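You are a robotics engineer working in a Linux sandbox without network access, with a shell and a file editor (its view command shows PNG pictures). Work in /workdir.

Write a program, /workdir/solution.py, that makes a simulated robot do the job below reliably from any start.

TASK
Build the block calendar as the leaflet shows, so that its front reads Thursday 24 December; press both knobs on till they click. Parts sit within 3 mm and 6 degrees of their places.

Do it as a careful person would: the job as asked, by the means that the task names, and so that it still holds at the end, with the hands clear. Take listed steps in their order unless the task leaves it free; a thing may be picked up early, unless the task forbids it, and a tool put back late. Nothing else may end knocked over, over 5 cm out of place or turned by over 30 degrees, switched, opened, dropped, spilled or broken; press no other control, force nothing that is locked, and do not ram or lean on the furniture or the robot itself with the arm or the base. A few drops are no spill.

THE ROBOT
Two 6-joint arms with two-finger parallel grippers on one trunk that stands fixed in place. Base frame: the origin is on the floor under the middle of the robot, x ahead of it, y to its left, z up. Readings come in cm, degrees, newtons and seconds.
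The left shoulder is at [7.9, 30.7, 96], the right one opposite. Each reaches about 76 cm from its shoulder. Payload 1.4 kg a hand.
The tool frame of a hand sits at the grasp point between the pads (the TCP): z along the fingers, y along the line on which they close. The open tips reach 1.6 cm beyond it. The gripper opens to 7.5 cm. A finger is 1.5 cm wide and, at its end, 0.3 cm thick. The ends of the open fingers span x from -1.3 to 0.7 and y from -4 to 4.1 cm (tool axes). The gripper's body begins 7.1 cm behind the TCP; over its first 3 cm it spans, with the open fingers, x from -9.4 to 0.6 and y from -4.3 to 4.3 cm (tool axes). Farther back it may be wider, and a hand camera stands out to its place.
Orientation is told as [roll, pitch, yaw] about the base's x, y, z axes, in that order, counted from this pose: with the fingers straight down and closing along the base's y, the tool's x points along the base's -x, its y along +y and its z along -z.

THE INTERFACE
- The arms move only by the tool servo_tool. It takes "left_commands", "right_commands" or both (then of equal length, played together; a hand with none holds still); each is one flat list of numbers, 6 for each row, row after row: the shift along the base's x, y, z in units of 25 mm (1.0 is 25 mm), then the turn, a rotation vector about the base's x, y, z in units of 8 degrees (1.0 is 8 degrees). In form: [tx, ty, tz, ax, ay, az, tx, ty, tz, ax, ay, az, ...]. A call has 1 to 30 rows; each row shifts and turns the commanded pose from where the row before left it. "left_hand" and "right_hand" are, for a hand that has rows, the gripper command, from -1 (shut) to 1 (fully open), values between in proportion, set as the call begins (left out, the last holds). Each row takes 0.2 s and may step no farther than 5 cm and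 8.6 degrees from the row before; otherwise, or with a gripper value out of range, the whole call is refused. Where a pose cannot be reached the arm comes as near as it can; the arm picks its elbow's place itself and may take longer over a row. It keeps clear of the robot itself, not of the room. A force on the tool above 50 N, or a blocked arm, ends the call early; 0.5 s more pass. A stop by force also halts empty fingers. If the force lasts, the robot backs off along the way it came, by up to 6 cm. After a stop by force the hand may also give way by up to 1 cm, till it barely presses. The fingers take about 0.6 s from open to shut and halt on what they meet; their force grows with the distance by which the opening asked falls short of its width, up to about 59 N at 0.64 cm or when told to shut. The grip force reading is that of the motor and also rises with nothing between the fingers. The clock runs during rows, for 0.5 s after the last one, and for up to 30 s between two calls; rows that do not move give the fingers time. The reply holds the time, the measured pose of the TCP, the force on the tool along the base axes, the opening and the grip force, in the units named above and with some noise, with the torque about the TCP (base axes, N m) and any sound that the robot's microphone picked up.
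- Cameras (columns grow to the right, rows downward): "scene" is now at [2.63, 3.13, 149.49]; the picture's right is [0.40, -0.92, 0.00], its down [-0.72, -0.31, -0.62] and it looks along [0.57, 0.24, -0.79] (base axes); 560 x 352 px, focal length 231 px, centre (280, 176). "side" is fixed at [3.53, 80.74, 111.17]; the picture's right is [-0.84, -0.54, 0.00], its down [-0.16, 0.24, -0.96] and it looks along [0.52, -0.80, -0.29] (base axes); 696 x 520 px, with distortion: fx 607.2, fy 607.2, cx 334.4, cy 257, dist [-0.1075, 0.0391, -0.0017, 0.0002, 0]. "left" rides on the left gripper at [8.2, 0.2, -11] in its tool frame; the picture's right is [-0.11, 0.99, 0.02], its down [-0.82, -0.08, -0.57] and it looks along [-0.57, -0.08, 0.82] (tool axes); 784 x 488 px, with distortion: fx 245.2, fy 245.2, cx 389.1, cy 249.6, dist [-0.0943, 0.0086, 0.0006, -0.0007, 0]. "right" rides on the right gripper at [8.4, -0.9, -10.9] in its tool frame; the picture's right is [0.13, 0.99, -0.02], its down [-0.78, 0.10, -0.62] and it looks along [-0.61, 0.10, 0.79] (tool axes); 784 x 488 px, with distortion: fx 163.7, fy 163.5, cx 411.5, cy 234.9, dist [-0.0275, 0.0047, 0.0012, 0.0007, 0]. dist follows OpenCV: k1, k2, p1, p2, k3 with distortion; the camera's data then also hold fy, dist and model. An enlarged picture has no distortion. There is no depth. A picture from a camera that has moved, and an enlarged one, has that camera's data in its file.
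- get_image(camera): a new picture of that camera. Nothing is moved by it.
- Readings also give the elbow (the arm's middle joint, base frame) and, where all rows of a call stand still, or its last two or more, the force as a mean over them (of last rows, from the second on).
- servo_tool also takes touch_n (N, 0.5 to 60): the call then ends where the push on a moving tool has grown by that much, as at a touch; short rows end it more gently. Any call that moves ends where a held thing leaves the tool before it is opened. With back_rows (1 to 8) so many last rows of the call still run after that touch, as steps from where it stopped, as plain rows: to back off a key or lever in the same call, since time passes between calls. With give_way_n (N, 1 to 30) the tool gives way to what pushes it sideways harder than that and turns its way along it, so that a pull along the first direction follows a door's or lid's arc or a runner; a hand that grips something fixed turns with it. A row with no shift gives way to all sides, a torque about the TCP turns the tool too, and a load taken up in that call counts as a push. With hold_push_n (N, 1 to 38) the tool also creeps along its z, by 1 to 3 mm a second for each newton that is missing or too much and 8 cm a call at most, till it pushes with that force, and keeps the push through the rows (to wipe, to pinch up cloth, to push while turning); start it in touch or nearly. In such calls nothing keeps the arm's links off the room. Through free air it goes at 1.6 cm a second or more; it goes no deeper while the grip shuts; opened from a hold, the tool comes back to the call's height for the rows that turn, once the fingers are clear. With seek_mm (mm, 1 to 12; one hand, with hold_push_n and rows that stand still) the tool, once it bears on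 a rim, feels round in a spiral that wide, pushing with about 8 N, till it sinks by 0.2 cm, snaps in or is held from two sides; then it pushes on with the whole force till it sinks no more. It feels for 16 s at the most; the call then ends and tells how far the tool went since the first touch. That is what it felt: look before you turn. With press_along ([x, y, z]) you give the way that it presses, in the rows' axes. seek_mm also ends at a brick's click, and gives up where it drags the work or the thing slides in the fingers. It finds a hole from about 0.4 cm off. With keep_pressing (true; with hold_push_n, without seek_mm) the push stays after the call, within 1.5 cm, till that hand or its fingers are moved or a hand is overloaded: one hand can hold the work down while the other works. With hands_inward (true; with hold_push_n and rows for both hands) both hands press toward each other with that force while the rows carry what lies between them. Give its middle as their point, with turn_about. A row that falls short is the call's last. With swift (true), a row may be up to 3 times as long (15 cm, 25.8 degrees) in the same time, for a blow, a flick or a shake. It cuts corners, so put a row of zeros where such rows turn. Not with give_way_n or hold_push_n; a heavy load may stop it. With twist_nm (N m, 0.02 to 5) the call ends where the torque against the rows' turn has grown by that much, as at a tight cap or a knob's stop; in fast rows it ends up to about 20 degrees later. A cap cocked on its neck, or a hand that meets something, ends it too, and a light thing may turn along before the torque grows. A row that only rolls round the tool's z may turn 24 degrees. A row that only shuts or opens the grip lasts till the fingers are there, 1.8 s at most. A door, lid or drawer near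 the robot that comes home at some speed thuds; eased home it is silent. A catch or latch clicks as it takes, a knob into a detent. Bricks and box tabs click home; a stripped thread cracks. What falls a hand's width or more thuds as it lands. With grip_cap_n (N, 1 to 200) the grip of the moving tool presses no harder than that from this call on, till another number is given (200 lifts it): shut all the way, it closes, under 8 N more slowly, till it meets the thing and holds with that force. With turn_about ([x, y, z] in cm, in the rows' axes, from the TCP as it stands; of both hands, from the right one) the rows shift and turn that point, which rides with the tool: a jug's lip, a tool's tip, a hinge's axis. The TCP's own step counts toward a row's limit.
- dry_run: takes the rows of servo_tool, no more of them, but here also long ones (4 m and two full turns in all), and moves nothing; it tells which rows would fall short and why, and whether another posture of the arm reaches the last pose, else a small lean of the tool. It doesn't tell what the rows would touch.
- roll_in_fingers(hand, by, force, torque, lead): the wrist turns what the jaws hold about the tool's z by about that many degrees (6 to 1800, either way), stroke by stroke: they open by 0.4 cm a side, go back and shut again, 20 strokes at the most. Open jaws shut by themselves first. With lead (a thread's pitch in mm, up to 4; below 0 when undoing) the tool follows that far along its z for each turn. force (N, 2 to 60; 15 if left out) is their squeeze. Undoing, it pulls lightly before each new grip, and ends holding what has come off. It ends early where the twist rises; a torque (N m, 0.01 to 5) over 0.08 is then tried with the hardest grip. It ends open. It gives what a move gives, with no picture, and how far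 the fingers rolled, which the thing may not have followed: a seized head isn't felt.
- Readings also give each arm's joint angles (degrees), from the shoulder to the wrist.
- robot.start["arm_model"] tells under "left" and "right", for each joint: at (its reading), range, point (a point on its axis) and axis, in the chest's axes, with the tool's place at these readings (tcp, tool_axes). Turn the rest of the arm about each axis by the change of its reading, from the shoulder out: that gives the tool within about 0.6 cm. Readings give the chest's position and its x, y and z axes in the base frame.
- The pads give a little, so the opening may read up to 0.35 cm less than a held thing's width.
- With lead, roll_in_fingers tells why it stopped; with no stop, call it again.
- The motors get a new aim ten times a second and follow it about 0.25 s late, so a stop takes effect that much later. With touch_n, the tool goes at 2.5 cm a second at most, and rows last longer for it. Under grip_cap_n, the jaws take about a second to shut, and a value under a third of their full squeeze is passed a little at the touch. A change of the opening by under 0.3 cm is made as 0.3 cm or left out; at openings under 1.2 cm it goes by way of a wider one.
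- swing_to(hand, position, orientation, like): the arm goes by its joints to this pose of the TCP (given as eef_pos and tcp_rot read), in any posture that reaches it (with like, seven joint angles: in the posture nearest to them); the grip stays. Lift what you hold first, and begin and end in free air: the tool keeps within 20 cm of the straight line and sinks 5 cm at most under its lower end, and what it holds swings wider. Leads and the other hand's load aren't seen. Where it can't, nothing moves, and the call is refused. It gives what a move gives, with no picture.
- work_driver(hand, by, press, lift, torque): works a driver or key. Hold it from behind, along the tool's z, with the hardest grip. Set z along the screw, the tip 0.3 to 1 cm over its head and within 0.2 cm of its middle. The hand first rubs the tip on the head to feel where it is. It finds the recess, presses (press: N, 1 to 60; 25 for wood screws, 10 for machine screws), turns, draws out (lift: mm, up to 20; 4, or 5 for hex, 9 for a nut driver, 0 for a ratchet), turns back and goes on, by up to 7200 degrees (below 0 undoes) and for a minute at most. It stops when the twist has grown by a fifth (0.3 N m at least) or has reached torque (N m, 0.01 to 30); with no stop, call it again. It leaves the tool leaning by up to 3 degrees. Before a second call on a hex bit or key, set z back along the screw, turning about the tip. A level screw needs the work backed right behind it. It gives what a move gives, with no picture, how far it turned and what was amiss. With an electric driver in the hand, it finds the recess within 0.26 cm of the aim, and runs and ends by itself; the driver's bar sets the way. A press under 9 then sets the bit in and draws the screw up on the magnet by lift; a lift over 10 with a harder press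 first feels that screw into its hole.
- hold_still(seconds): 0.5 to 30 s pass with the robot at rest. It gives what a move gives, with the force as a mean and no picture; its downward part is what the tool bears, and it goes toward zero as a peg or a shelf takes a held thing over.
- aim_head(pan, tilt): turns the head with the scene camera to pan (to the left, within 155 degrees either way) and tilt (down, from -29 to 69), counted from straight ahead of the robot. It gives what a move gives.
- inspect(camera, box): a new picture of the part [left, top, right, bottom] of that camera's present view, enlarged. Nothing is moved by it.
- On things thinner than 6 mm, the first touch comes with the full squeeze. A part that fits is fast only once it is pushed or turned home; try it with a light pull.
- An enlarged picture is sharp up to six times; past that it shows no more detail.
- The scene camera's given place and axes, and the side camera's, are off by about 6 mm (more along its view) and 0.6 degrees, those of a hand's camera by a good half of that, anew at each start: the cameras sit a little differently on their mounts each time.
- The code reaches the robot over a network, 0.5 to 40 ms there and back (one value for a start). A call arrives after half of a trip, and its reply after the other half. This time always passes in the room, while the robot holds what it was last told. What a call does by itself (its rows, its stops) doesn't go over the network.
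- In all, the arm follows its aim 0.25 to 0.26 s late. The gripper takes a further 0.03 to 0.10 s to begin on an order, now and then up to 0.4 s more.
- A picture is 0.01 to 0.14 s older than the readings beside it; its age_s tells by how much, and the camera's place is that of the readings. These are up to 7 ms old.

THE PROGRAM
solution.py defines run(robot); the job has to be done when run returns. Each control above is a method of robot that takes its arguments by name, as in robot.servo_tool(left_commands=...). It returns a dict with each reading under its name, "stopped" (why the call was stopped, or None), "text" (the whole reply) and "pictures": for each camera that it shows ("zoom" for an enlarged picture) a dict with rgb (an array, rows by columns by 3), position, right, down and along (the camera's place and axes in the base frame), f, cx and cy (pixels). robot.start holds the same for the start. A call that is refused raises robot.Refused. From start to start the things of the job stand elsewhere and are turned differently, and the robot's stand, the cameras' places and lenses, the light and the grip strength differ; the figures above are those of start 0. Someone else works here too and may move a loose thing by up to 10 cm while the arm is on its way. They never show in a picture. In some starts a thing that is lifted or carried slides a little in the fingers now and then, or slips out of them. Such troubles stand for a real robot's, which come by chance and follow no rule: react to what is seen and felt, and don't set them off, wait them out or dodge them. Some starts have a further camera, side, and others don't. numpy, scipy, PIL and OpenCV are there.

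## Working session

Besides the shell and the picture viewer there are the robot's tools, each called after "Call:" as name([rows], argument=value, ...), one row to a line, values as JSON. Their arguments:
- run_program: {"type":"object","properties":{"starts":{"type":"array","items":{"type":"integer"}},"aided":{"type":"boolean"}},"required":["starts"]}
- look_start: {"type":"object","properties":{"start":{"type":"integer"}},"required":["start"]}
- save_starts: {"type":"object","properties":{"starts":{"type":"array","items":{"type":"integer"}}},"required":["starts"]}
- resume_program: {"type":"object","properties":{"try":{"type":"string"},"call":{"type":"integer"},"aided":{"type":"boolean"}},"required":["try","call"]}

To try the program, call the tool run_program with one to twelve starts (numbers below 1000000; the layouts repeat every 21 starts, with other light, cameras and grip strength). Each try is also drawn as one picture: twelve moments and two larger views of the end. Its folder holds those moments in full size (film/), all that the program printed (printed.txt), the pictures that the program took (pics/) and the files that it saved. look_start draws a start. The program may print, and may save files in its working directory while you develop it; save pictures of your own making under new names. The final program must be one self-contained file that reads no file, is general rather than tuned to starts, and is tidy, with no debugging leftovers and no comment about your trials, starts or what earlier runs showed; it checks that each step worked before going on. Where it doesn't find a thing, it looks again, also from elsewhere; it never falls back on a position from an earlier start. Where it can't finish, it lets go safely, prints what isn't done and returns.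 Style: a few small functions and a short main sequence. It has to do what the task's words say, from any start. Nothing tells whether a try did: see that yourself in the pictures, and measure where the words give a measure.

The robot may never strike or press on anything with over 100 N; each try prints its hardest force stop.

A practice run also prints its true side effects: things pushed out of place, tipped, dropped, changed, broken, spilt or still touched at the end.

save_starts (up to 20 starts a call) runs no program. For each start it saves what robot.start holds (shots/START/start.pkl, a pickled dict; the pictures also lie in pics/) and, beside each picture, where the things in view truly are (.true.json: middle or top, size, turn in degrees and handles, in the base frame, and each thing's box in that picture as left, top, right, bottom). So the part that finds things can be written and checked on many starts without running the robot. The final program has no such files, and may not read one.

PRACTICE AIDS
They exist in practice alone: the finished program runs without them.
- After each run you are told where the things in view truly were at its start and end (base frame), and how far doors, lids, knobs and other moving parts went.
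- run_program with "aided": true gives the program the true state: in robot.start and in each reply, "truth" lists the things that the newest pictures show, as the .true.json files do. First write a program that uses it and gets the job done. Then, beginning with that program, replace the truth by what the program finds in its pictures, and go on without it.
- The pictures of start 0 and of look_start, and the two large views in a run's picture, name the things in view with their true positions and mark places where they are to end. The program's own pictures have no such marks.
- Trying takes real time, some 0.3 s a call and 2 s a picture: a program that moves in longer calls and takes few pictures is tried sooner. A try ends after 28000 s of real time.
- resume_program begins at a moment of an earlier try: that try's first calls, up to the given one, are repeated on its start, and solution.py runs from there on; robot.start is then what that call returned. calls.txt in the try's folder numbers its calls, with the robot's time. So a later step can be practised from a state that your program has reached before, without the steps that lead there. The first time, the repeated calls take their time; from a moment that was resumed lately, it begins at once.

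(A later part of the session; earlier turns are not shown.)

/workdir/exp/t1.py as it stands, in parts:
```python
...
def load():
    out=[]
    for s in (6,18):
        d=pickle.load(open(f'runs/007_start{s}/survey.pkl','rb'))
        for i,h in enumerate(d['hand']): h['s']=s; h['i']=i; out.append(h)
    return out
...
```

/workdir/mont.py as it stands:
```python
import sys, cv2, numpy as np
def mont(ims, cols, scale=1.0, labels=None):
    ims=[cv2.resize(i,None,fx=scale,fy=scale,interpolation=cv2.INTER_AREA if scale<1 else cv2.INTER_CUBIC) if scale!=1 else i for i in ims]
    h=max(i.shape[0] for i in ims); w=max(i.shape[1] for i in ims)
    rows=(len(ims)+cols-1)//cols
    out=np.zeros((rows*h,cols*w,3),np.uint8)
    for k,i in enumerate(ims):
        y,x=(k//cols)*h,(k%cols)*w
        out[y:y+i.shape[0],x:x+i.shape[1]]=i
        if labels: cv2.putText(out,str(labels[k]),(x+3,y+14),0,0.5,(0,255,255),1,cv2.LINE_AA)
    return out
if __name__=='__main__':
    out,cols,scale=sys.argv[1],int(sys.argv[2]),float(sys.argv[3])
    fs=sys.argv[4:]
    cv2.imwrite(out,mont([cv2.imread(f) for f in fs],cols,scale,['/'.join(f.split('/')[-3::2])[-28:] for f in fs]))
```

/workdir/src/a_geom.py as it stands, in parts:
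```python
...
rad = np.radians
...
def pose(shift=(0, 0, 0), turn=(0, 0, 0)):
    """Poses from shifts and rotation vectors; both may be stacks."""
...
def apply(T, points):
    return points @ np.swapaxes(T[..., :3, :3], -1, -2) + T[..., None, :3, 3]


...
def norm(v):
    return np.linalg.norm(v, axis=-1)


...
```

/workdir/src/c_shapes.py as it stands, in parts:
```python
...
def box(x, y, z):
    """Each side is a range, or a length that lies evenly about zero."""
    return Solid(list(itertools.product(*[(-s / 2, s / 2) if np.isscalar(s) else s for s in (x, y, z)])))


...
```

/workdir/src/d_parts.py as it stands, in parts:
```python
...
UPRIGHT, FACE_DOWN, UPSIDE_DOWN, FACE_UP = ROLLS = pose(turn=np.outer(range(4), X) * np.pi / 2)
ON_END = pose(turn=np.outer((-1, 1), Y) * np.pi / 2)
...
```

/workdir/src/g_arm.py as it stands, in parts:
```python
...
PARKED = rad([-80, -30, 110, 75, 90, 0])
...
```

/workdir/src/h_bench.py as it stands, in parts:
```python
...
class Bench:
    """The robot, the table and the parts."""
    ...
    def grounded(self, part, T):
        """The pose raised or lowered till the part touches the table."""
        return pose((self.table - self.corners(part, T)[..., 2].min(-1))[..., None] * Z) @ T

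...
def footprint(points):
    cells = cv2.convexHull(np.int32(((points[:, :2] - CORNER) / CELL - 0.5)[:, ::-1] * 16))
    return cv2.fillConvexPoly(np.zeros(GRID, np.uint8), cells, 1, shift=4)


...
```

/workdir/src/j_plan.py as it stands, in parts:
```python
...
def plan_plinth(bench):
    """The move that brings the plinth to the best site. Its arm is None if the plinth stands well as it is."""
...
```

```bash
cd /workdir && tail -n +13 runs/011_start7/log.txt | cut -c1-200
```

```text
table 73.63191271211655 0.9199615230208943
> plan_plinth [] -> None
> plan_part ['post'] -> None
   table 73.63191271211655 0.9199615230208943
> plan_part ['post'] -> None
   table 73.63191271211655 0.9199615230208943
> plan_part ['red cube'] -> None
   table 73.63191271211655 0.9199615230208943
> plan_part ['green cube'] -> None
   table 73.63191271211655 0.9199615230208943
> plan_part ['weekday bar'] 0.3s at [35.93 39.91 74.55] up [-0. -0.  1.] left q [-19.  36. 111.  33.  90.   1.] tilt 0.0 home
> pick ['weekday bar'] call 18 t=17
      v21 l weekday bar True m0.94 sh1.00 chi1 [ 0.   -0.28 -0.13] [ 1.2  0.7 -1.1]
      v21 l post        True m0.93 sh0.98 chi3 [ 0.03 -0.27  0.25] [0.3 0.7 1.3]
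      v21 l green cube  True m0.93 sh0.92 chi0 [ 0.05 -0.02  0.03] [-0.3  0.4 -0.2]
      v22 l weekday bar True m0.94 sh1.00 chi0 [-0.01  0.03 -0.07] [0.1 0.2 0.2]
      v24 l weekday bar True m0.87 sh1.00 chi0 [ 0.02 -0.03 -0.04] [ 0.2  0.1 -0.1]
      v32 l weekday bar True m0.88 sh1.00 chi1 [ 0.02 -0.09 -0.06] [ 0.3 -0.2  0.1]
      v36 l weekday bar True m0.90 sh0.67 chi0 [0.02 0.05 0.03] [ 0.  -0.3 -0.3]
> seat ['left'] call 36 t=33
      v38 l plinth      True m0.89 sh0.72 chi3 [-0.43 -0.25 -0.53] [ 0.2 -0.5 -0.7]
      v38 l weekday bar True m0.97 sh0.66 chi0 [ 0.    0.01 -0.05] [0.6 0.2 0.2]
      v44 l plinth      True m0.81 sh0.58 chi3 [-0.24  0.11 -0.15] [ 0.1 -0.4 -0.2]
      v44 l weekday bar True m0.93 sh0.65 chi0 [-0.    0.01 -0.04] [0.5 0.  0.2]
      v52 l plinth      True m0.85 sh0.63 chi2 [ 0.12 -0.06 -0.05] [0.1 0.1 0.1]
      v52 l weekday bar True m0.95 sh0.64 chi0 [-0.    0.01 -0.03] [ 0.5 -0.1  0.2]
      v53 l plinth      True m0.85 sh0.63 chi0 [ 0.   -0.   -0.02] [ 0. -0. -0.]
      v53 l weekday bar True m0.95 sh0.64 chi0 [-0.    0.01 -0.03] [ 0.4 -0.1  0.2]
      v56 l plinth      True m0.82 sh0.61 chi1 [ 0.07 -0.04  0.07] [-0.1  0.1  0.1]
      v56 l weekday bar True m0.94 sh0.64 chi0 [-0.    0.   -0.01] [ 0.1 -0.2  0.1]
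      v59 l plinth      True m0.86 sh0.62 chi3 [ 0.09 -0.05  0.12] [-0.1  0.3  0. ]
      v59 l weekday bar True m0.94 sh0.64 chi1 [ 0.    0.04 -0.08] [-1.8  0.3  0.3]
   lower [ 0.04 -0.04 -0.24] [-6.2  1.   1.4] 0 []
   lower [ 0.11  0.07 -0.06] [-3.  1.  2.] 0.07 []
   lower [ 0.05  0.04 -0.08] [-2.6  0.6  1.9] 0.34 []
   lower [ 0.03  0.05 -0.05] [-3.8  0.1  2.4] 0.56 []
   lower [0.01 0.21 0.01] [-3.4  1.3  5.3] 0.74 []
   lower [-0.17  0.14 -0.  ] [-4.8  0.5  4.8] 1.01 []
      v70 l plinth      True m0.87 sh0.78 chi9 [ 0.24  0.12 -0.19] [-0.  -0.3 -0.1]
      v70 l weekday bar True m0.92 sh0.57 chi1 [ 0.06 -0.22  0.15] [-2.   2.3  1.4]
   in place? weekday bar [ 0.03 -0.03  0.29] [-3.   -1.54 -0.58]
   table 73.57603966802702 0.9224325626627033
> plan_part ['rail'] -> None
   table 73.57603966802702 0.9224325626627033
> plan_part ['knob'] 0.4s at [ 44.45 -12.16  74.36] up [-1.  0.  0.] right q [ 31.  34. 131. -27. 109.  20.] tilt 45.0 to [ 32.6 -13.8] up [-0.26  0.    0.97] yaw -60.0 tilt 30.0
> pick ['knob'] call 70 t=68
      v74 r rail        True m0.85 sh0.93 chi8 [ 1.53  1.68 -0.12] [-3.5  2.5 -2.7]
      v74 r red cube    True m0.90 sh1.00 chi1 [-0.09  0.09 -0.13] [-0.1 -1.   0.2]
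      v75 r knob        True m0.65 sh1.00 chi1 [-0.12  0.03  0.06] [ 0.1  3.2 -0.8]
      v77 r knob        True m0.83 sh1.00 chi1 [0.05 0.14 0.29] [-0.1  3.  -0.5]
      v81 r knob        True m0.85 sh1.00 chi0 [ 0.01 -0.04  0.01] [-0.1  2.1 -0.4]
      v85 r knob        True m0.87 sh0.65 chi0 [ 0.03  0.01 -0.03] [ 1.   0.7 -0.1]
> put_down ['right'] call 85 t=84
      v87 r month bar   True m0.96 sh0.90 chi3 [-0.1   0.71 -0.21] [-0.3 -0.4 -1.2]
      v88 r knob        True m0.85 sh0.67 chi0 [-0.    0.01  0.03] [ 1.4  1.  -0.1]
      v101 r knob        True m0.62 sh1.00 chi14 [-0.08 -1.5  -0.17] [0.4 0.8 0.7]
> plan_part ['knob'] 0.4s at [ 33.25 -14.77  74.49] up [-0.   -0.01  1.  ] left q [58. 57. 72. 29. 89. -2.] tilt 22.0 home
> pick ['knob'] call 101 t=102
      v106 l knob        True m0.62 sh1.00 chi1 [0.23 0.45 0.21] [0.1 0.5 0.4]
      v112 l knob        True m0.57 sh1.00 chi1 [0.12 0.01 0.19] [-0.2 -0.3 -0. ]
      v114 l knob        True m0.56 sh1.00 chi3 [ 0.14 -0.1   0.03] [-0.2 -0.3  0. ]
      v124 l knob        False m0.47 sh0.67 chi2 [-0.02  0.17  0.03] [-0.4 -0.1 -0.2]
Traceback (most recent call last):
  File "solution.py", line 1302, in run
    try: _run(Counted(robot))
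         ~~~~^^^^^^^^^^^^^^^^
  File "solution.py", line 1238, in run
    pick(bench,part,move)
    ~~~~^^^^^^^^^^^^^^^^^
  File "solution.py", line 1289, in g
    r = f(bench, *a, **k)
  File "solution.py", line 1095, in pick
    check_hold(bench, arm)
    ~~~~~~~~~~^^^^^^^^^^^^
  File "solution.py", line 1108, in check_hold
    raise Trouble(f"the {arm.held.kind.name} does not sit in the hand as it did")
<run_path>.Trouble: the knob does not sit in the hand as it did
CRASH
real time 121
```

View /workdir/runs/011_start7/film.png

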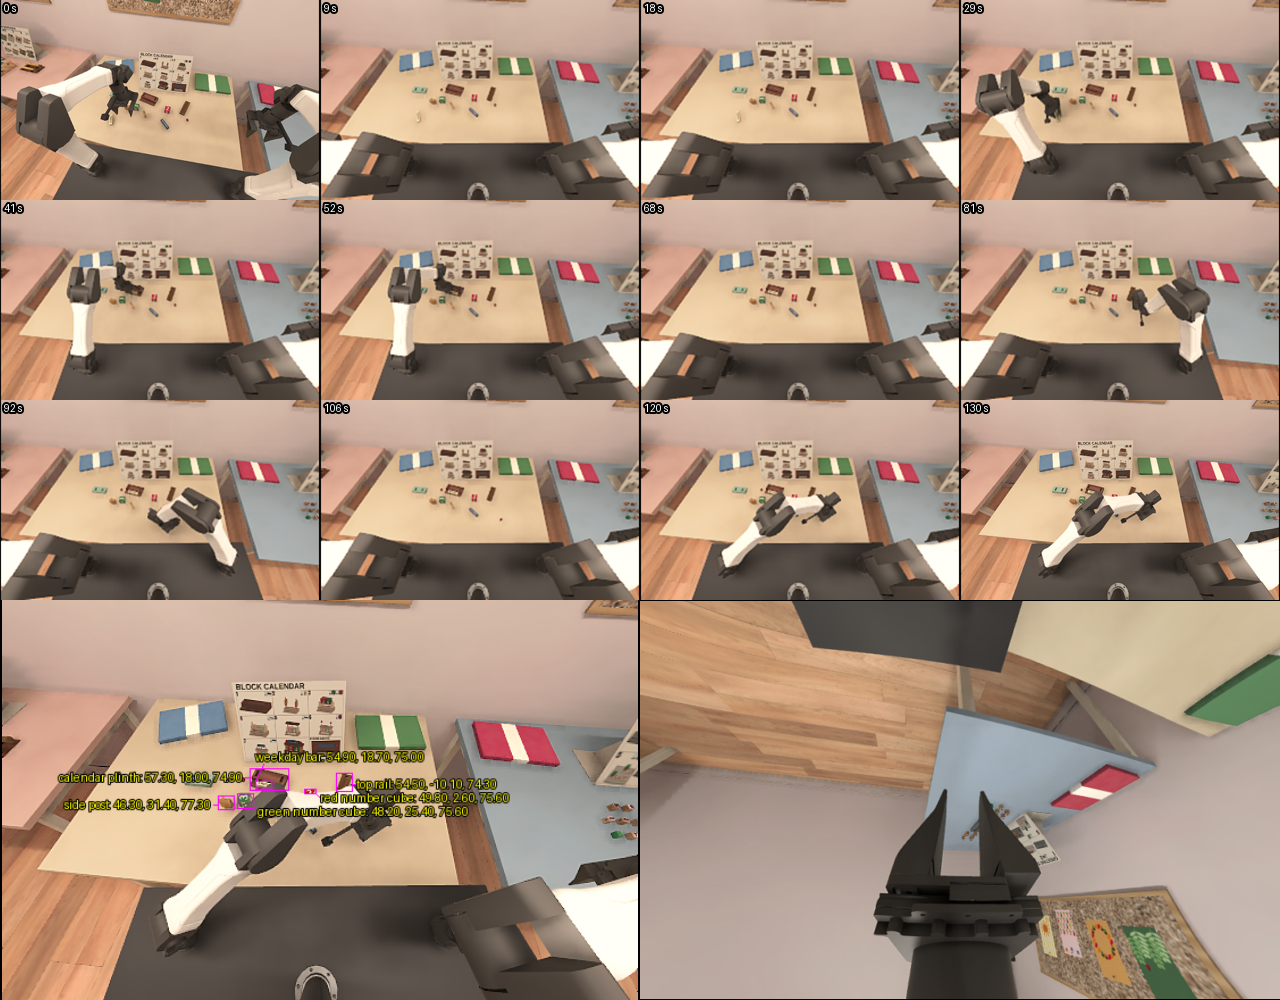

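```bash
cd /workdir && rm -f tmp/*.png; python3 mont.py tmp/a.png 3 0.6 runs/011_start7/v00{32,36,59,70,81,85}.jpg runs/011_start7/v0{101,114,124}.jpg && echo ok
```

```text
ok
```

View /workdir/tmp/a.png

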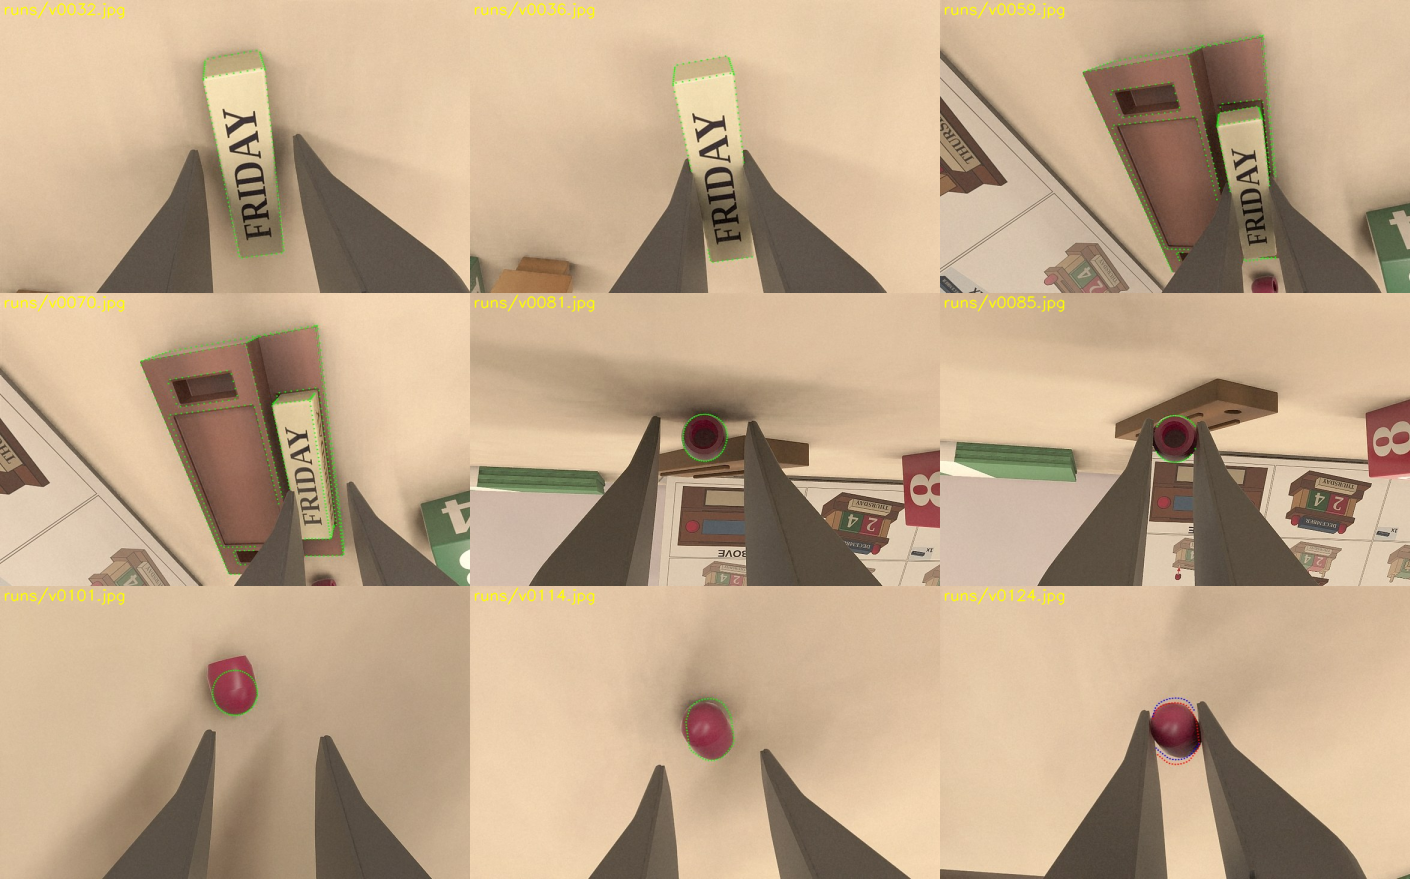

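```bash
cd /workdir && cat > exp/fake.py <<'E'
"""Offline bench from the true places: python3 -i exp/fake.py ; b=bench_of(7)"""
import glob,json,pickle,time,sys
exec('\n\n'.join(open(f).read() for f in sorted(glob.glob('/workdir/src/*.py'))))
np.set_printoptions(precision=2, suppress=True, linewidth=200)
NAMES={'plinth':'calendar plinth','post':'side post','red cube':'red number cube','green cube':'green number cube','weekday bar':'weekday bar','rail':'top rail','knob':'red knob','month bar':'month bar'}
class Fake:
    def __init__(s,n): s.start=pickle.load(open(f'/workdir/shots/{n}/start.pkl','rb'))
    def aim_head(s,**k): pass
    def hold_still(s,**k): pass
    def get_image(s,camera): return s.start
def things_of(n):
    things=[]
    for f in glob.glob(f'/workdir/shots/{n%21}/pics/*.true.json'):
        for t in json.load(open(f))['things']:
            if not any(t['name']==o['name'] and t['centre']==o['centre'] for o in things): things.append(t)
    return things
def bench_of(n):
    b=Bench(Fake(n)); things=things_of(n)
    pl=[t for t in things if t['name']=='calendar plinth'][0]
    b.belief.x[b.sizes]=pl['foot_top_z'][0],pl['size'][0]/14.04
    left=list(things)
    for part in b.parts:
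        for t in left:
            if t['name']==NAMES[part.kind.name]:
                left.remove(t); T=pose(t['centre'],rad(t['yaw'])*Z)
                if t['tilt']>45: T=T@ON_END[1] if 'knob' in t['name'] else T@FACE_UP
                part.T=b.grounded(part,T); break
    b.bare[50:]=True
    for t in left:
        if 'centre' not in t or 'size' not in t: continue
        sz=t['size'] if t['name']!='post holder' else [11,5.5,5]
        b.clutter=np.maximum(b.clutter,footprint(apply(pose(t['centre'],rad(t['yaw'])*Z),box(*sz).corners))*(t['foot_top_z'][1]-t['foot_top_z'][0]))
    for a in b.arms: a.q=PARKED.copy()
    b.left=left
    return b
def show(b,part,r):
    if r is None or r.arm is None: return r and 'stay'
    tl=lambda T: int(np.degrees(np.arccos(-T[2,2])))
    s=f"{r.arm.name[0]}{tl(part.pose@r.grip)}"
    return s+('>H' if r.release is None else f">{r.release[0,3]:.0f},{r.release[1,3]:.0f}/{tl(r.release@r.grip)}")
E
cat > exp/p1.py <<'E'
exec(open('/workdir/exp/fake.py').read())
for n in range(20):
    b=bench_of(n); t=time.time(); m=plan_plinth(b); p=b.plinth.pose
    print(n,p[:2,3],int(np.degrees(np.arctan2(p[1,0],p[0,0]))),show(b,b.plinth,m),f'{time.time()-t:.1f}s',[p.kind.name for p in b.parts if p.T is None],[t['name'] for t in b.left])
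E
python3 exp/p1.py
```

```text
0 [59.7 24.1] 115 l22>32,-7/22 0.9s [] ['post holder', 'paperback']Traceback (most recent call last):
  File "/workdir/exp/p1.py", line 3, in <module>
    b=bench_of(n); t=time.time(); m=plan_plinth(b); p=b.plinth.pose
  File "<string>", line 19, in bench_of
IndexError: list index out of range
```

```bash
cd /workdir && cat exp/survey0.py; python3 - <<'E'
import pickle
d=pickle.load(open('runs/006_start3/survey.pkl','rb'))
print(d.keys())
for k,v in d.items():
    if isinstance(v,dict): print(k,{a:(b.shape if hasattr(b,'shape') else b) for a,b in v.items()} if k!='start' else '')
    elif k!='truth': print(k,len(v), {a:(b.shape if hasattr(b,'shape') else b) for a,b in v[0].items()} if isinstance(v[0],dict) else '')
E
rm -f tmp/*.png; python3 mont.py tmp/a.png 3 0.8 $(ls runs/006_start3/pics/*zoom.png | head -9); du -sh runs; df -h . | tail -1
```

```text
def run(robot):
    arms=[Arm(robot,s) for s in('left','right')]
    for a in arms:
        a.park(); assert np.abs(gap(a.read,a.chain.forward(a.q))).max()<.2
    r=robot.aim_head(pan=0,tilt=58)
    r=robot.get_image(camera='scene'); full=r['pictures']['scene']
    out={'start':{k:v for k,v in robot.start.items() if k!='pictures'},'full':full,'truth':r['truth'],'tiles':[],'close':[],'side':[]}
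    for y in (40,5,-30):
        for x in (66,36):
            out['tiles'].append(zoom(robot,'scene',full,[x,y,74],720/full['f'])['pictures']['zoom'])
    for t in r['truth']:
        if t['name'].split()[-1] in('plinth','cube','bar','post','rail','knob'):
            out['close'].append((t,zoom(robot,'scene',full,t['centre'],6)['pictures']['zoom']))
    pickle.dump(out,open('survey.pkl','wb'))
dict_keys(['start', 'full', 'truth', 'tiles', 'close', 'side'])
start 
full {'position': (3,), 'right': (3,), 'down': (3,), 'along': (3,), 'f': 287.2, 'cx': 280.0, 'cy': 176.0, 'age_s': 0.035, 'rgb': (352, 560, 3)}
tiles 6 {'position': (3,), 'right': (3,), 'down': (3,), 'along': (3,), 'f': 719.8, 'cx': 576.8, 'cy': 280.8, 'age_s': 0.045, 'rgb': (352, 560, 3)}
close 9 
449M	runs
/dev/vda        252G  1.9G   80G   3% /Traceback (most recent call last):
  File "<stdin>", line 6, in <module>
IndexError: list index out of range
```

View /workdir/tmp/a.png

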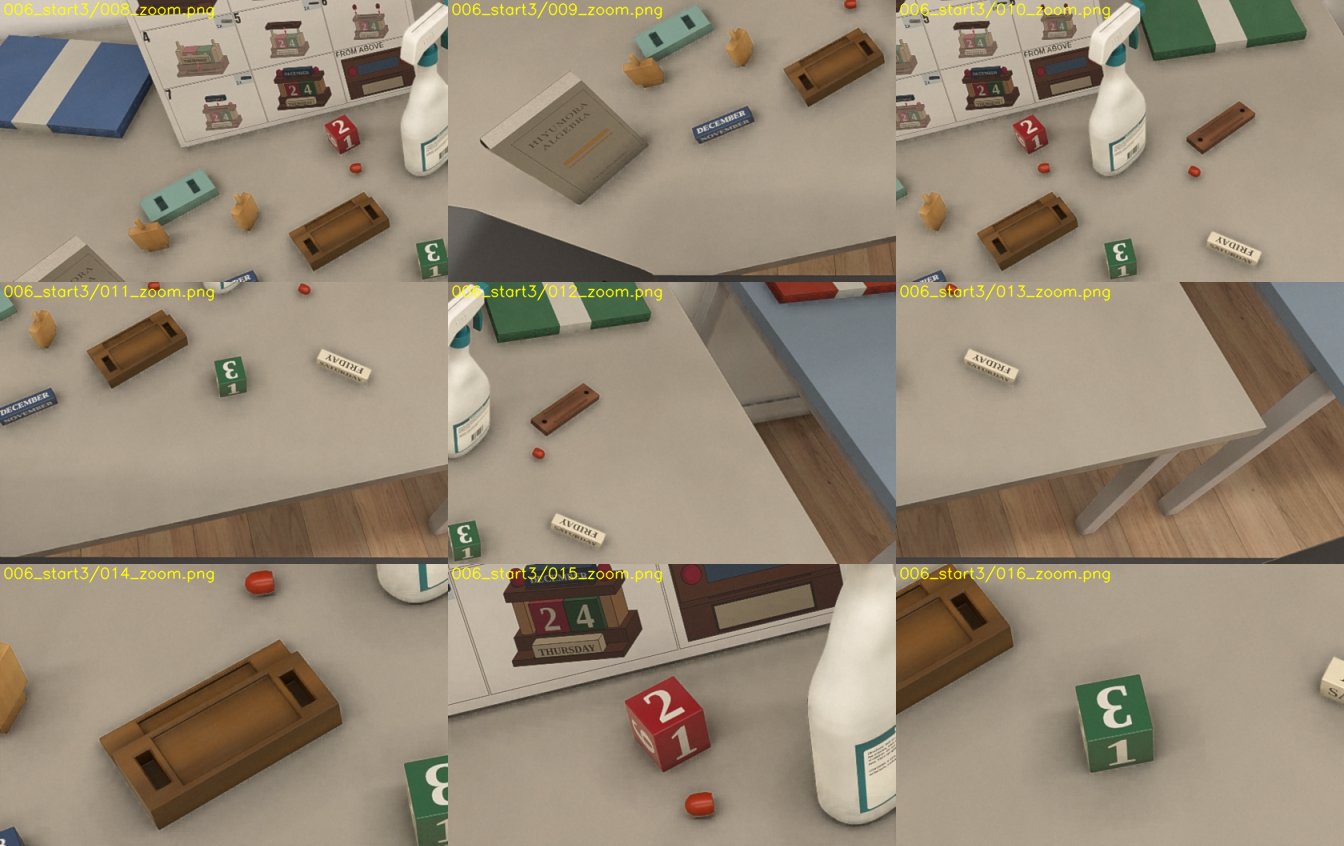

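```bash
cd /workdir && cat src/a_geom.py src/b_kin.py exp/arm0.py exp/survey0.py > solution.py && python3 -c "exec(open('solution.py').read())" && echo ok
```

```text
ok
```

Call:
run_program(starts=[2,4,5,7,8,9,10,11,12,13,14,15], aided=true)

```text
start 2: the program ran to its end; ended at 9 s after 22 calls; force stops 0; side effects: none; picture: runs/012_start2/film.png
truly, at the start (base frame, cm): 
truly, at the end (base frame, cm): calendar plinth middle [38.4, 1.7, 76.1], turned -81.0 degrees; red number cube middle [46.5, 26.5, 76.9], turned -72.0 degrees; green number cube middle [48.6, 66.6, 76.9], turned -70.0 degrees; weekday bar middle [48.0, 10.0, 75.7], turned 97.0 degrees; month bar middle [28.8, 43.5, 75.7], turned -171.0 degrees; side post middle [32.7, 33.4, 78.9], turned 63.0 degrees; side post middle [35.0, 53.2, 78.9], turned -21.0 degrees; top rail middle [60.1, 8.8, 75.5], turned 39.0 degrees; red knob middle [39.8, 31.6, 75.6], turned 132.0 degrees; red knob middle [53.2, 47.7, 75.6], turned 93.0 degrees; spray bottle middle [15.9, 62.4, 88.2], turned -22.0 degrees

start 4: the program ran to its end; ended at 9 s after 22 calls; force stops 0; side effects: none; picture: runs/012_start4/film.png
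truly, at the start (base frame, cm): 
truly, at the end (base frame, cm): calendar plinth middle [47.8, 24.8, 75.6], turned 134.0 degrees; red number cube middle [28.6, 33.2, 76.4], turned -44.0 degrees; green number cube middle [52.1, 13.6, 76.4], turned 111.0 degrees; weekday bar middle [52.6, 1.7, 75.3], turned -123.0 degrees; month bar middle [53.0, 54.2, 75.3], turned 25.0 degrees; side post middle [27.7, 54.1, 78.2], turned -78.0 degrees; side post middle [39.3, 46.5, 78.2], turned 109.0 degrees; top rail middle [36.9, 7.6, 75.0], turned -66.0 degrees; red knob middle [58.1, 8.2, 75.2], turned 1.0 degrees; red knob middle [63.4, 3.3, 75.2], turned -11.0 degrees

start 5: the program ran to its end; ended at 12 s after 22 calls; force stops 0; side effects: none; picture: runs/012_start5/film.png
truly, at the start (base frame, cm): calendar plinth middle [50.4, -20.6, 75.5], turned -58.0 degrees; red number cube middle [45.4, -3.2, 76.3], turned -40.0 degrees; green number cube middle [59.6, 15.6, 76.3], turned -61.0 degrees; weekday bar middle [28.8, 15.0, 75.2], turned 83.0 degrees; month bar middle [61.7, -14.5, 75.2], turned -73.0 degrees; side post middle [54.5, 28.4, 78.1], turned 38.0 degrees; side post middle [33.6, 36.0, 78.1], turned 10.0 degrees; top rail middle [70.2, -5.9, 74.9], turned 172.0 degrees; red knob middle [51.9, 23.1, 75.1], turned 21.0 degrees; red knob middle [56.9, 2.5, 75.1], turned -66.0 degrees; post holder middle [40.2, 35.2, 76.8], turned -91.0 degrees
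truly, at the end (base frame, cm): calendar plinth middle [50.4, -20.6, 75.5], turned -58.0 degrees; red number cube middle [45.4, -3.2, 76.3], turned -40.0 degrees; green number cube middle [59.6, 15.6, 76.3], turned -61.0 degrees; weekday bar middle [28.8, 15.0, 75.2], turned 83.0 degrees; month bar middle [61.7, -14.5, 75.2], turned -73.0 degrees; side post middle [54.5, 28.4, 78.1], turned 38.0 degrees; side post middle [33.6, 36.0, 78.1], turned 10.0 degrees; top rail middle [70.2, -5.9, 74.9], turned 172.0 degrees; red knob middle [51.9, 23.1, 75.1], turned 21.0 degrees; red knob middle [56.9, 2.5, 75.1], turned -66.0 degrees; post holder middle [40.2, 35.2, 76.8], turned -91.0 degrees

start 7: the program ran to its end; ended at 9 s after 22 calls; force stops 0; side effects: none; picture: runs/012_start7/film.png
truly, at the start (base frame, cm): calendar plinth middle [57.7, 18.1, 74.9], turned -106.0 degrees; red number cube middle [49.8, 2.6, 75.6], turned -96.0 degrees; green number cube middle [48.2, 25.4, 75.6], turned -1.0 degrees; weekday bar middle [36.0, 39.9, 74.6], turned -160.0 degrees; month bar middle [38.9, 3.0, 74.6], turned -137.0 degrees; side post middle [46.3, 31.4, 77.3], turned -179.0 degrees; side post middle [42.8, 17.6, 77.3], turned 122.0 degrees; top rail middle [54.5, -10.1, 74.3], turned 161.0 degrees; red knob middle [44.7, -12.1, 74.4], turned 3.0 degrees; red knob middle [58.3, 28.0, 74.4], turned -1.0 degrees; post holder middle [57.9, 44.4, 74.6], turned -96.0 degrees
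truly, at the end (base frame, cm): calendar plinth middle [57.7, 18.1, 74.9], turned -106.0 degrees; red number cube middle [49.8, 2.6, 75.6], turned -96.0 degrees; green number cube middle [48.2, 25.4, 75.6], turned -1.0 degrees; weekday bar middle [36.0, 39.9, 74.6], turned -160.0 degrees; month bar middle [38.9, 3.0, 74.6], turned -137.0 degrees; side post middle [46.3, 31.4, 77.3], turned -179.0 degrees; side post middle [42.8, 17.6, 77.3], turned 122.0 degrees; top rail middle [54.5, -10.1, 74.3], turned 161.0 degrees; red knob middle [44.7, -12.1, 74.4], turned 3.0 degrees; red knob middle [58.3, 28.0, 74.4], turned -1.0 degrees

start 8: the program ran to its end; ended at 11 s after 22 calls; force stops 0; side effects: none; picture: runs/012_start8/film.png
truly, at the start (base frame, cm): calendar plinth middle [42.7, -3.3, 74.3], turned 164.0 degrees; red number cube middle [63.1, -13.8, 75.1], turned -101.0 degrees; green number cube middle [57.0, 33.8, 75.1], turned -19.0 degrees; weekday bar middle [49.2, -13.6, 74.1], turned 50.0 degrees; month bar middle [66.1, 8.4, 74.1], turned 170.0 degrees; side post middle [71.0, 32.2, 76.9], turned 36.0 degrees; side post middle [57.5, 3.3, 76.9], turned 27.0 degrees; top rail middle [57.7, -24.1, 73.8], turned -79.0 degrees; red knob middle [34.0, -10.8, 73.9], turned -88.0 degrees; red knob middle [39.5, 13.7, 73.9], turned -83.0 degrees; spray bottle middle [51.6, -48.4, 86.6], turned 169.0 degrees
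truly, at the end (base frame, cm): calendar plinth middle [42.7, -3.3, 74.3], turned 164.0 degrees; red number cube middle [63.1, -13.8, 75.1], turned -101.0 degrees; green number cube middle [57.0, 33.8, 75.1], turned -19.0 degrees; weekday bar middle [49.2, -13.6, 74.1], turned 50.0 degrees; month bar middle [66.1, 8.4, 74.1], turned 170.0 degrees; side post middle [71.0, 32.2, 76.9], turned 36.0 degrees; side post middle [57.5, 3.3, 76.9], turned 27.0 degrees; top rail middle [57.7, -24.1, 73.8], turned -79.0 degrees; red knob middle [34.0, -10.8, 73.9], turned -88.0 degrees; red knob middle [39.5, 13.7, 73.9], turned -83.0 degrees

start 9: the program ran to its end; ended at 10 s after 22 calls; force stops 0; side effects: none; picture: runs/012_start9/film.png
truly, at the start (base frame, cm): 
truly, at the end (base frame, cm): calendar plinth middle [36.4, -3.2, 76.1], turned 2.0 degrees; red number cube middle [56.9, -16.3, 77.0], turned -50.0 degrees; green number cube middle [40.6, -14.3, 77.0], turned -163.0 degrees; weekday bar middle [38.3, -27.2, 75.8], turned -105.0 degrees; month bar middle [26.2, 14.3, 75.8], turned -166.0 degrees; side post middle [52.5, -3.2, 79.0], turned 46.0 degrees; side post middle [58.5, 24.7, 79.0], turned 28.0 degrees; top rail middle [52.1, -40.1, 75.5], turned -65.0 degrees; red knob middle [47.5, -6.5, 75.6], turned -92.0 degrees; red knob middle [47.4, -18.7, 75.6], turned -39.0 degrees; paperback middle [44.7, -63.5, 83.6], turned 13.0 degrees

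start 10: the program ran to its end; ended at 12 s after 22 calls; force stops 0; side effects: none; picture: runs/012_start10/film.png
truly, at the start (base frame, cm): calendar plinth middle [38.1, 9.1, 75.3], turned 136.0 degrees; red number cube middle [37.4, -15.6, 76.0], turned -39.0 degrees; green number cube middle [33.0, -8.8, 76.0], turned -175.0 degrees; weekday bar middle [39.4, 20.6, 75.0], turned -19.0 degrees; month bar middle [30.7, -27.5, 75.0], turned -100.0 degrees; side post middle [49.4, -1.8, 77.7], turned 165.0 degrees; side post middle [43.9, 25.9, 77.7], turned -88.0 degrees; top rail middle [49.3, -12.9, 74.8], turned -66.0 degrees; red knob middle [35.7, -33.1, 74.9], turned -63.0 degrees; red knob middle [31.3, -18.4, 74.9], turned 7.0 degrees; post holder middle [54.0, 15.2, 76.5], turned -88.0 degrees
truly, at the end (base frame, cm): calendar plinth middle [38.1, 9.1, 75.3], turned 136.0 degrees; red number cube middle [37.4, -15.6, 76.0], turned -39.0 degrees; green number cube middle [33.0, -8.8, 76.0], turned -175.0 degrees; weekday bar middle [39.4, 20.6, 75.0], turned -19.0 degrees; month bar middle [30.7, -27.5, 75.0], turned -100.0 degrees; side post middle [49.4, -1.8, 77.7], turned 165.0 degrees; side post middle [43.9, 25.9, 77.7], turned -88.0 degrees; top rail middle [49.3, -12.9, 74.8], turned -66.0 degrees; red knob middle [35.7, -33.1, 74.9], turned -63.0 degrees; red knob middle [31.3, -18.4, 74.9], turned 7.0 degrees

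start 11: the program ran to its end; ended at 12 s after 22 calls; force stops 0; side effects: none; picture: runs/012_start11/film.png
truly, at the start (base frame, cm): 
truly, at the end (base frame, cm): calendar plinth middle [54.1, 5.0, 75.2], turned -75.0 degrees; red number cube middle [47.5, 18.3, 75.9], turned -84.0 degrees; green number cube middle [58.2, -6.6, 75.9], turned -53.0 degrees; weekday bar middle [53.6, -14.7, 74.9], turned -72.0 degrees; month bar middle [48.1, 34.4, 74.9], turned -146.0 degrees; side post middle [39.8, 20.5, 77.7], turned -105.0 degrees; side post middle [40.4, 26.8, 77.7], turned 152.0 degrees; top rail middle [41.1, 5.2, 74.6], turned 108.0 degrees; red knob middle [54.6, 19.4, 74.7], turned 116.0 degrees; red knob middle [38.8, -28.1, 74.7], turned -122.0 degrees

start 12: the program ran to its end; ended at 9 s after 22 calls; force stops 0; side effects: none; picture: runs/012_start12/film.png
truly, at the start (base frame, cm): calendar plinth middle [51.1, -2.6, 75.6], turned 133.0 degrees; red number cube middle [52.8, 8.9, 76.4], turned -84.0 degrees; green number cube middle [42.8, -21.5, 76.4], turned -1.0 degrees; weekday bar middle [49.5, -26.8, 75.3], turned 102.0 degrees; month bar middle [55.0, 24.1, 75.3], turned -97.0 degrees; side post middle [67.1, 24.2, 78.2], turned -92.0 degrees; side post middle [42.9, 15.0, 78.2], turned 129.0 degrees; top rail middle [60.7, -34.4, 75.1], turned 34.0 degrees; red knob middle [46.6, -37.7, 75.2], turned 5.0 degrees; red knob middle [66.3, -3.4, 75.2], turned -29.0 degrees; paperback middle [46.7, 44.6, 83.3], turned 166.0 degrees; spray bottle middle [67.2, 43.8, 87.8], turned 76.0 degrees
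truly, at the end (base frame, cm): calendar plinth middle [51.1, -2.6, 75.6], turned 133.0 degrees; red number cube middle [52.8, 8.9, 76.4], turned -84.0 degrees; green number cube middle [42.8, -21.5, 76.4], turned -1.0 degrees; weekday bar middle [49.5, -26.8, 75.3], turned 102.0 degrees; month bar middle [55.0, 24.1, 75.3], turned -97.0 degrees; side post middle [67.1, 24.2, 78.2], turned -92.0 degrees; side post middle [42.9, 15.0, 78.2], turned 129.0 degrees; top rail middle [60.7, -34.4, 75.1], turned 34.0 degrees; red knob middle [46.6, -37.7, 75.2], turned 5.0 degrees; red knob middle [66.3, -3.4, 75.2], turned -29.0 degrees; paperback middle [46.7, 44.6, 83.3], turned 166.0 degrees

start 13: the program ran to its end; ended at 10 s after 22 calls; force stops 0; side effects: none; picture: runs/012_start13/film.png
truly, at the start (base frame, cm): 
truly, at the end (base frame, cm): calendar plinth middle [52.6, -0.9, 74.5], turned 166.0 degrees; red number cube middle [46.3, -11.4, 75.4], turned -94.0 degrees; green number cube middle [50.0, 9.1, 75.4], turned 87.0 degrees; weekday bar middle [39.7, -24.0, 74.2], turned 89.0 degrees; month bar middle [49.7, 32.9, 74.2], turned -162.0 degrees; side post middle [51.7, 22.6, 77.3], turned -59.0 degrees; side post middle [39.4, 22.1, 77.3], turned 120.0 degrees; top rail middle [48.0, -28.3, 73.9], turned 114.0 degrees; red knob middle [57.0, -13.5, 74.1], turned 145.0 degrees; red knob middle [36.7, -1.4, 74.1], turned 34.0 degrees; spray bottle middle [45.4, 50.0, 86.7], turned 17.0 degrees

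start 14: the program ran to its end; ended at 11 s after 22 calls; force stops 0; side effects: none; picture: runs/012_start14/film.png
truly, at the start (base frame, cm): calendar plinth middle [49.6, 16.4, 76.1], turned -116.0 degrees; red number cube middle [48.1, 44.3, 76.9], turned -79.0 degrees; green number cube middle [47.4, 3.8, 76.9], turned -5.0 degrees; weekday bar middle [35.9, 19.4, 75.8], turned -130.0 degrees; month bar middle [42.6, -6.4, 75.8], turned -105.0 degrees; side post middle [42.8, 35.0, 78.7], turned 109.0 degrees; side post middle [59.1, 0.1, 78.7], turned -111.0 degrees; top rail middle [57.4, -11.5, 75.5], turned -35.0 degrees; red knob middle [30.7, -9.4, 75.6], turned -50.0 degrees; red knob middle [36.9, -24.4, 75.6], turned -156.0 degrees; post holder middle [54.4, 35.0, 77.4], turned -135.0 degrees
truly, at the end (base frame, cm): calendar plinth middle [49.6, 16.4, 76.1], turned -116.0 degrees; red number cube middle [48.1, 44.3, 76.9], turned -79.0 degrees; green number cube middle [47.4, 3.8, 76.9], turned -5.0 degrees; weekday bar middle [35.9, 19.4, 75.8], turned -130.0 degrees; month bar middle [42.6, -6.4, 75.8], turned -105.0 degrees; side post middle [42.8, 35.0, 78.7], turned 109.0 degrees; side post middle [59.1, 0.1, 78.7], turned -111.0 degrees; top rail middle [57.4, -11.5, 75.5], turned -35.0 degrees; red knob middle [30.7, -9.4, 75.6], turned -50.0 degrees; red knob middle [36.9, -24.4, 75.6], turned -156.0 degrees

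start 15: the program ran to its end; ended at 10 s after 22 calls; force stops 0; side effects: none; picture: runs/012_start15/film.png
truly, at the start (base frame, cm): calendar plinth middle [49.7, 11.2, 74.7], turned -159.0 degrees; red number cube middle [35.4, 3.0, 75.5], turned -37.0 degrees; green number cube middle [23.6, 22.7, 75.5], turned 64.0 degrees; weekday bar middle [36.2, -7.3, 74.4], turned -93.0 degrees; month bar middle [31.5, 27.5, 74.4], turned 68.0 degrees; side post middle [41.3, 52.1, 77.4], turned 13.0 degrees; side post middle [38.9, 39.3, 77.4], turned -50.0 degrees; top rail middle [60.4, -3.2, 74.1], turned -41.0 degrees; red knob middle [51.4, -19.2, 74.2], turned -19.0 degrees; red knob middle [40.1, 22.7, 74.2], turned 8.0 degrees; paperback middle [52.5, -38.8, 82.3], turned -134.0 degrees; post holder middle [48.6, 41.5, 74.4], turned -121.0 degrees; leaflet middle [74.1, 16.7, 86.2], turned -71.0 degrees
truly, at the end (base frame, cm): calendar plinth middle [49.7, 11.2, 74.7], turned -159.0 degrees; red number cube middle [35.4, 3.0, 75.5], turned -37.0 degrees; green number cube middle [23.6, 22.7, 75.5], turned 64.0 degrees; weekday bar middle [36.2, -7.3, 74.4], turned -93.0 degrees; month bar middle [31.5, 27.5, 74.4], turned 68.0 degrees; side post middle [41.3, 52.1, 77.4], turned 13.0 degrees; side post middle [38.9, 39.3, 77.4], turned -50.0 degrees; top rail middle [60.4, -3.2, 74.1], turned -41.0 degrees; red knob middle [51.4, -19.2, 74.2], turned -19.0 degrees; red knob middle [40.1, 22.7, 74.2], turned 8.0 degrees
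```

Call:
run_program(starts=[16,17,19], aided=true)

```text
start 16: the program ran to its end; ended at 12 s after 22 calls; force stops 0; side effects: none; picture: runs/013_start16/film.png
truly, at the start (base frame, cm): calendar plinth middle [45.1, -8.0, 75.2], turned -109.0 degrees; red number cube middle [50.0, 4.8, 76.0], turned -107.0 degrees; green number cube middle [49.0, -23.6, 76.0], turned -11.0 degrees; weekday bar middle [48.9, -41.2, 74.9], turned -64.0 degrees; month bar middle [48.6, 15.7, 74.9], turned 47.0 degrees; side post middle [61.7, 21.3, 77.9], turned 62.0 degrees; side post middle [69.1, -13.3, 77.9], turned -128.0 degrees; top rail middle [60.5, -23.4, 74.6], turned -99.0 degrees; red knob middle [67.0, 0.6, 74.7], turned -131.0 degrees; red knob middle [58.7, -34.7, 74.7], turned 25.0 degrees; post holder middle [59.7, 6.0, 74.9], turned -65.0 degrees
truly, at the end (base frame, cm): calendar plinth middle [45.1, -8.0, 75.2], turned -109.0 degrees; red number cube middle [50.0, 4.8, 76.0], turned -107.0 degrees; green number cube middle [49.0, -23.6, 76.0], turned -11.0 degrees; weekday bar middle [48.9, -41.2, 74.9], turned -64.0 degrees; month bar middle [48.6, 15.7, 74.9], turned 47.0 degrees; side post middle [61.7, 21.3, 77.9], turned 62.0 degrees; side post middle [69.1, -13.3, 77.9], turned -128.0 degrees; top rail middle [60.5, -23.4, 74.6], turned -99.0 degrees; red knob middle [67.0, 0.6, 74.7], turned -131.0 degrees; red knob middle [58.7, -34.7, 74.7], turned 25.0 degrees

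start 17: the program ran to its end; ended at 10 s after 22 calls; force stops 0; side effects: none; picture: runs/013_start17/film.png
truly, at the start (base frame, cm): calendar plinth middle [37.8, 7.1, 74.8], turned -146.0 degrees; red number cube middle [27.8, 24.5, 75.6], turned -39.0 degrees; green number cube middle [63.3, -3.1, 75.6], turned -118.0 degrees; weekday bar middle [38.4, -20.7, 74.5], turned -105.0 degrees; month bar middle [51.2, 46.5, 74.5], turned -168.0 degrees; side post middle [41.1, 25.9, 77.5], turned 126.0 degrees; side post middle [48.5, 13.8, 77.5], turned -152.0 degrees; top rail middle [62.2, -21.5, 74.2], turned 133.0 degrees; red knob middle [51.7, 2.9, 74.3], turned 55.0 degrees; red knob middle [60.5, 2.7, 74.3], turned 83.0 degrees; paperback middle [46.7, -41.6, 82.4], turned 99.0 degrees; spray bottle middle [32.3, 54.3, 87.0], turned 164.0 degrees; post holder middle [62.8, 26.5, 74.5], turned -106.0 degrees
truly, at the end (base frame, cm): calendar plinth middle [37.8, 7.1, 74.8], turned -146.0 degrees; red number cube middle [27.8, 24.5, 75.6], turned -39.0 degrees; green number cube middle [63.3, -3.1, 75.6], turned -118.0 degrees; weekday bar middle [38.4, -20.7, 74.5], turned -105.0 degrees; month bar middle [51.2, 46.5, 74.5], turned -168.0 degrees; side post middle [41.1, 25.9, 77.5], turned 126.0 degrees; side post middle [48.5, 13.8, 77.5], turned -152.0 degrees; top rail middle [62.2, -21.5, 74.2], turned 133.0 degrees; red knob middle [51.7, 2.9, 74.3], turned 55.0 degrees; red knob middle [60.5, 2.7, 74.3], turned 83.0 degrees; spray bottle middle [32.3, 54.3, 87.0], turned 164.0 degrees; paperback middle [46.7, -41.6, 82.4], turned 99.0 degrees

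start 19: the program ran to its end; ended at 13 s after 22 calls; force stops 0; side effects: none; picture: runs/013_start19/film.png
truly, at the start (base frame, cm): calendar plinth middle [62.1, 2.9, 74.6], turned -167.0 degrees; red number cube middle [51.9, -14.2, 75.4], turned -84.0 degrees; green number cube middle [47.9, 1.7, 75.4], turned 39.0 degrees; weekday bar middle [41.4, -0.6, 74.4], turned -90.0 degrees; month bar middle [61.9, -32.3, 74.4], turned -72.0 degrees; side post middle [54.4, 17.6, 77.1], turned -28.0 degrees; side post middle [43.1, 35.1, 77.1], turned 84.0 degrees; top rail middle [68.0, -11.3, 74.1], turned -72.0 degrees; red knob middle [35.1, -19.1, 74.2], turned -155.0 degrees; red knob middle [42.6, -13.9, 74.2], turned -91.0 degrees; spray bottle middle [42.2, -38.4, 86.9], turned 178.0 degrees; post holder middle [59.1, 25.9, 74.4], turned -47.0 degrees
truly, at the end (base frame, cm): calendar plinth middle [62.1, 2.9, 74.6], turned -167.0 degrees; red number cube middle [51.9, -14.2, 75.4], turned -84.0 degrees; green number cube middle [47.9, 1.7, 75.4], turned 39.0 degrees; weekday bar middle [41.4, -0.6, 74.4], turned -90.0 degrees; month bar middle [61.9, -32.3, 74.4], turned -72.0 degrees; side post middle [54.4, 17.6, 77.1], turned -28.0 degrees; side post middle [43.1, 35.1, 77.1], turned 84.0 degrees; top rail middle [68.0, -11.3, 74.1], turned -72.0 degrees; red knob middle [35.1, -19.1, 74.2], turned -155.0 degrees; red knob middle [42.6, -13.9, 74.2], turned -91.0 degrees; spray bottle middle [42.2, -38.4, 86.9], turned 178.0 degrees
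```

```bash
cd /workdir && mkdir -p data && for d in runs/006_start* runs/007_start* runs/012_start* runs/013_start*; do n=${d##*start}; cp $d/survey.pkl data/s$((n%21)).pkl; done; ls data
python3 - <<'E'
s=open('exp/fake.py').read()
s=s.replace("""    things=[]
    for f""","""    things=list(pickle.load(open(f'/workdir/data/s{n%21}.pkl','rb'))['truth'])
    for f""").replace("t['name']==o['name'] and t['centre']==o['centre']","t['name']==o['name'] and (norm(np.subtract(t['centre'],o['centre']))<2 or t['name'] not in('side post','red knob'))")
open('exp/fake.py','w').write(s)
E
python3 exp/p1.py
```

```text
s0.pkl
s1.pkl
s10.pkl
s11.pkl
s12.pkl
s13.pkl
s14.pkl
s15.pkl
s16.pkl
s17.pkl
s18.pkl
s19.pkl
s2.pkl
s3.pkl
s4.pkl
s5.pkl
s6.pkl
s7.pkl
s8.pkl
s9.pkl
0 [59.7 24.1] 115 l22>32,-7/22 0.8s [] ['post holder', 'paperback']
1 [49.4  8. ] -29 l15>31,25/15 0.5s [] []
2 [38.4  1.7] -81 r7>31,-5/7 0.6s [] ['spray bottle']
3 [49.6 18.3] 126 l7>30,-5/7 0.6s ['knob'] ['paperback', 'post holder']
4 [47.8 24.8] 134 l0>30,-7/0 0.6s [] []
5 [ 50.4 -20.6] -58 r7>27,-1/7 0.6s [] ['post holder']
6 [40.8 22.6] -70 l7>29,0/7 0.6s [] ['post holder']
7 [57.7 18.1] -106 None 0.6s [] ['post holder']
8 [42.7 -3.3] 164 r7>27,1/7 0.6s [] ['spray bottle']
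9 [36.4 -3.2] 2 l7>27,1/7 0.6s [] ['paperback']
10 [38.1  9.1] 136 r0>31,6/0 0.6s [] ['post holder']
11 [54.1  5. ] -75 l30>27,1/30 0.5s [] []
12 [51.1 -2.6] 133 r22>27,1/22 0.6s [] ['paperback', 'spray bottle']
13 [52.6 -0.9] 166 r22>28,0/22 0.5s [] ['spray bottle']
14 [49.6 16.4] -116 l0>31,5/0 0.5s [] ['post holder']
15 [49.7 11.2] -159 r30>26,-0/30 0.5s [] ['paperback', 'post holder', 'leaflet']
16 [45.1 -8. ] -109 r7>27,-1/7 0.6s [] ['post holder']
17 [37.8  7.1] -146 r15>27,1/15 0.6s [] ['spray bottle', 'paperback', 'post holder']
18 [47.1  7.9] -106 l7>31,-6/7 0.6s [] ['post holder']
19 [62.1  2.9] -167 None 0.6s [] ['spray bottle', 'post holder']
```

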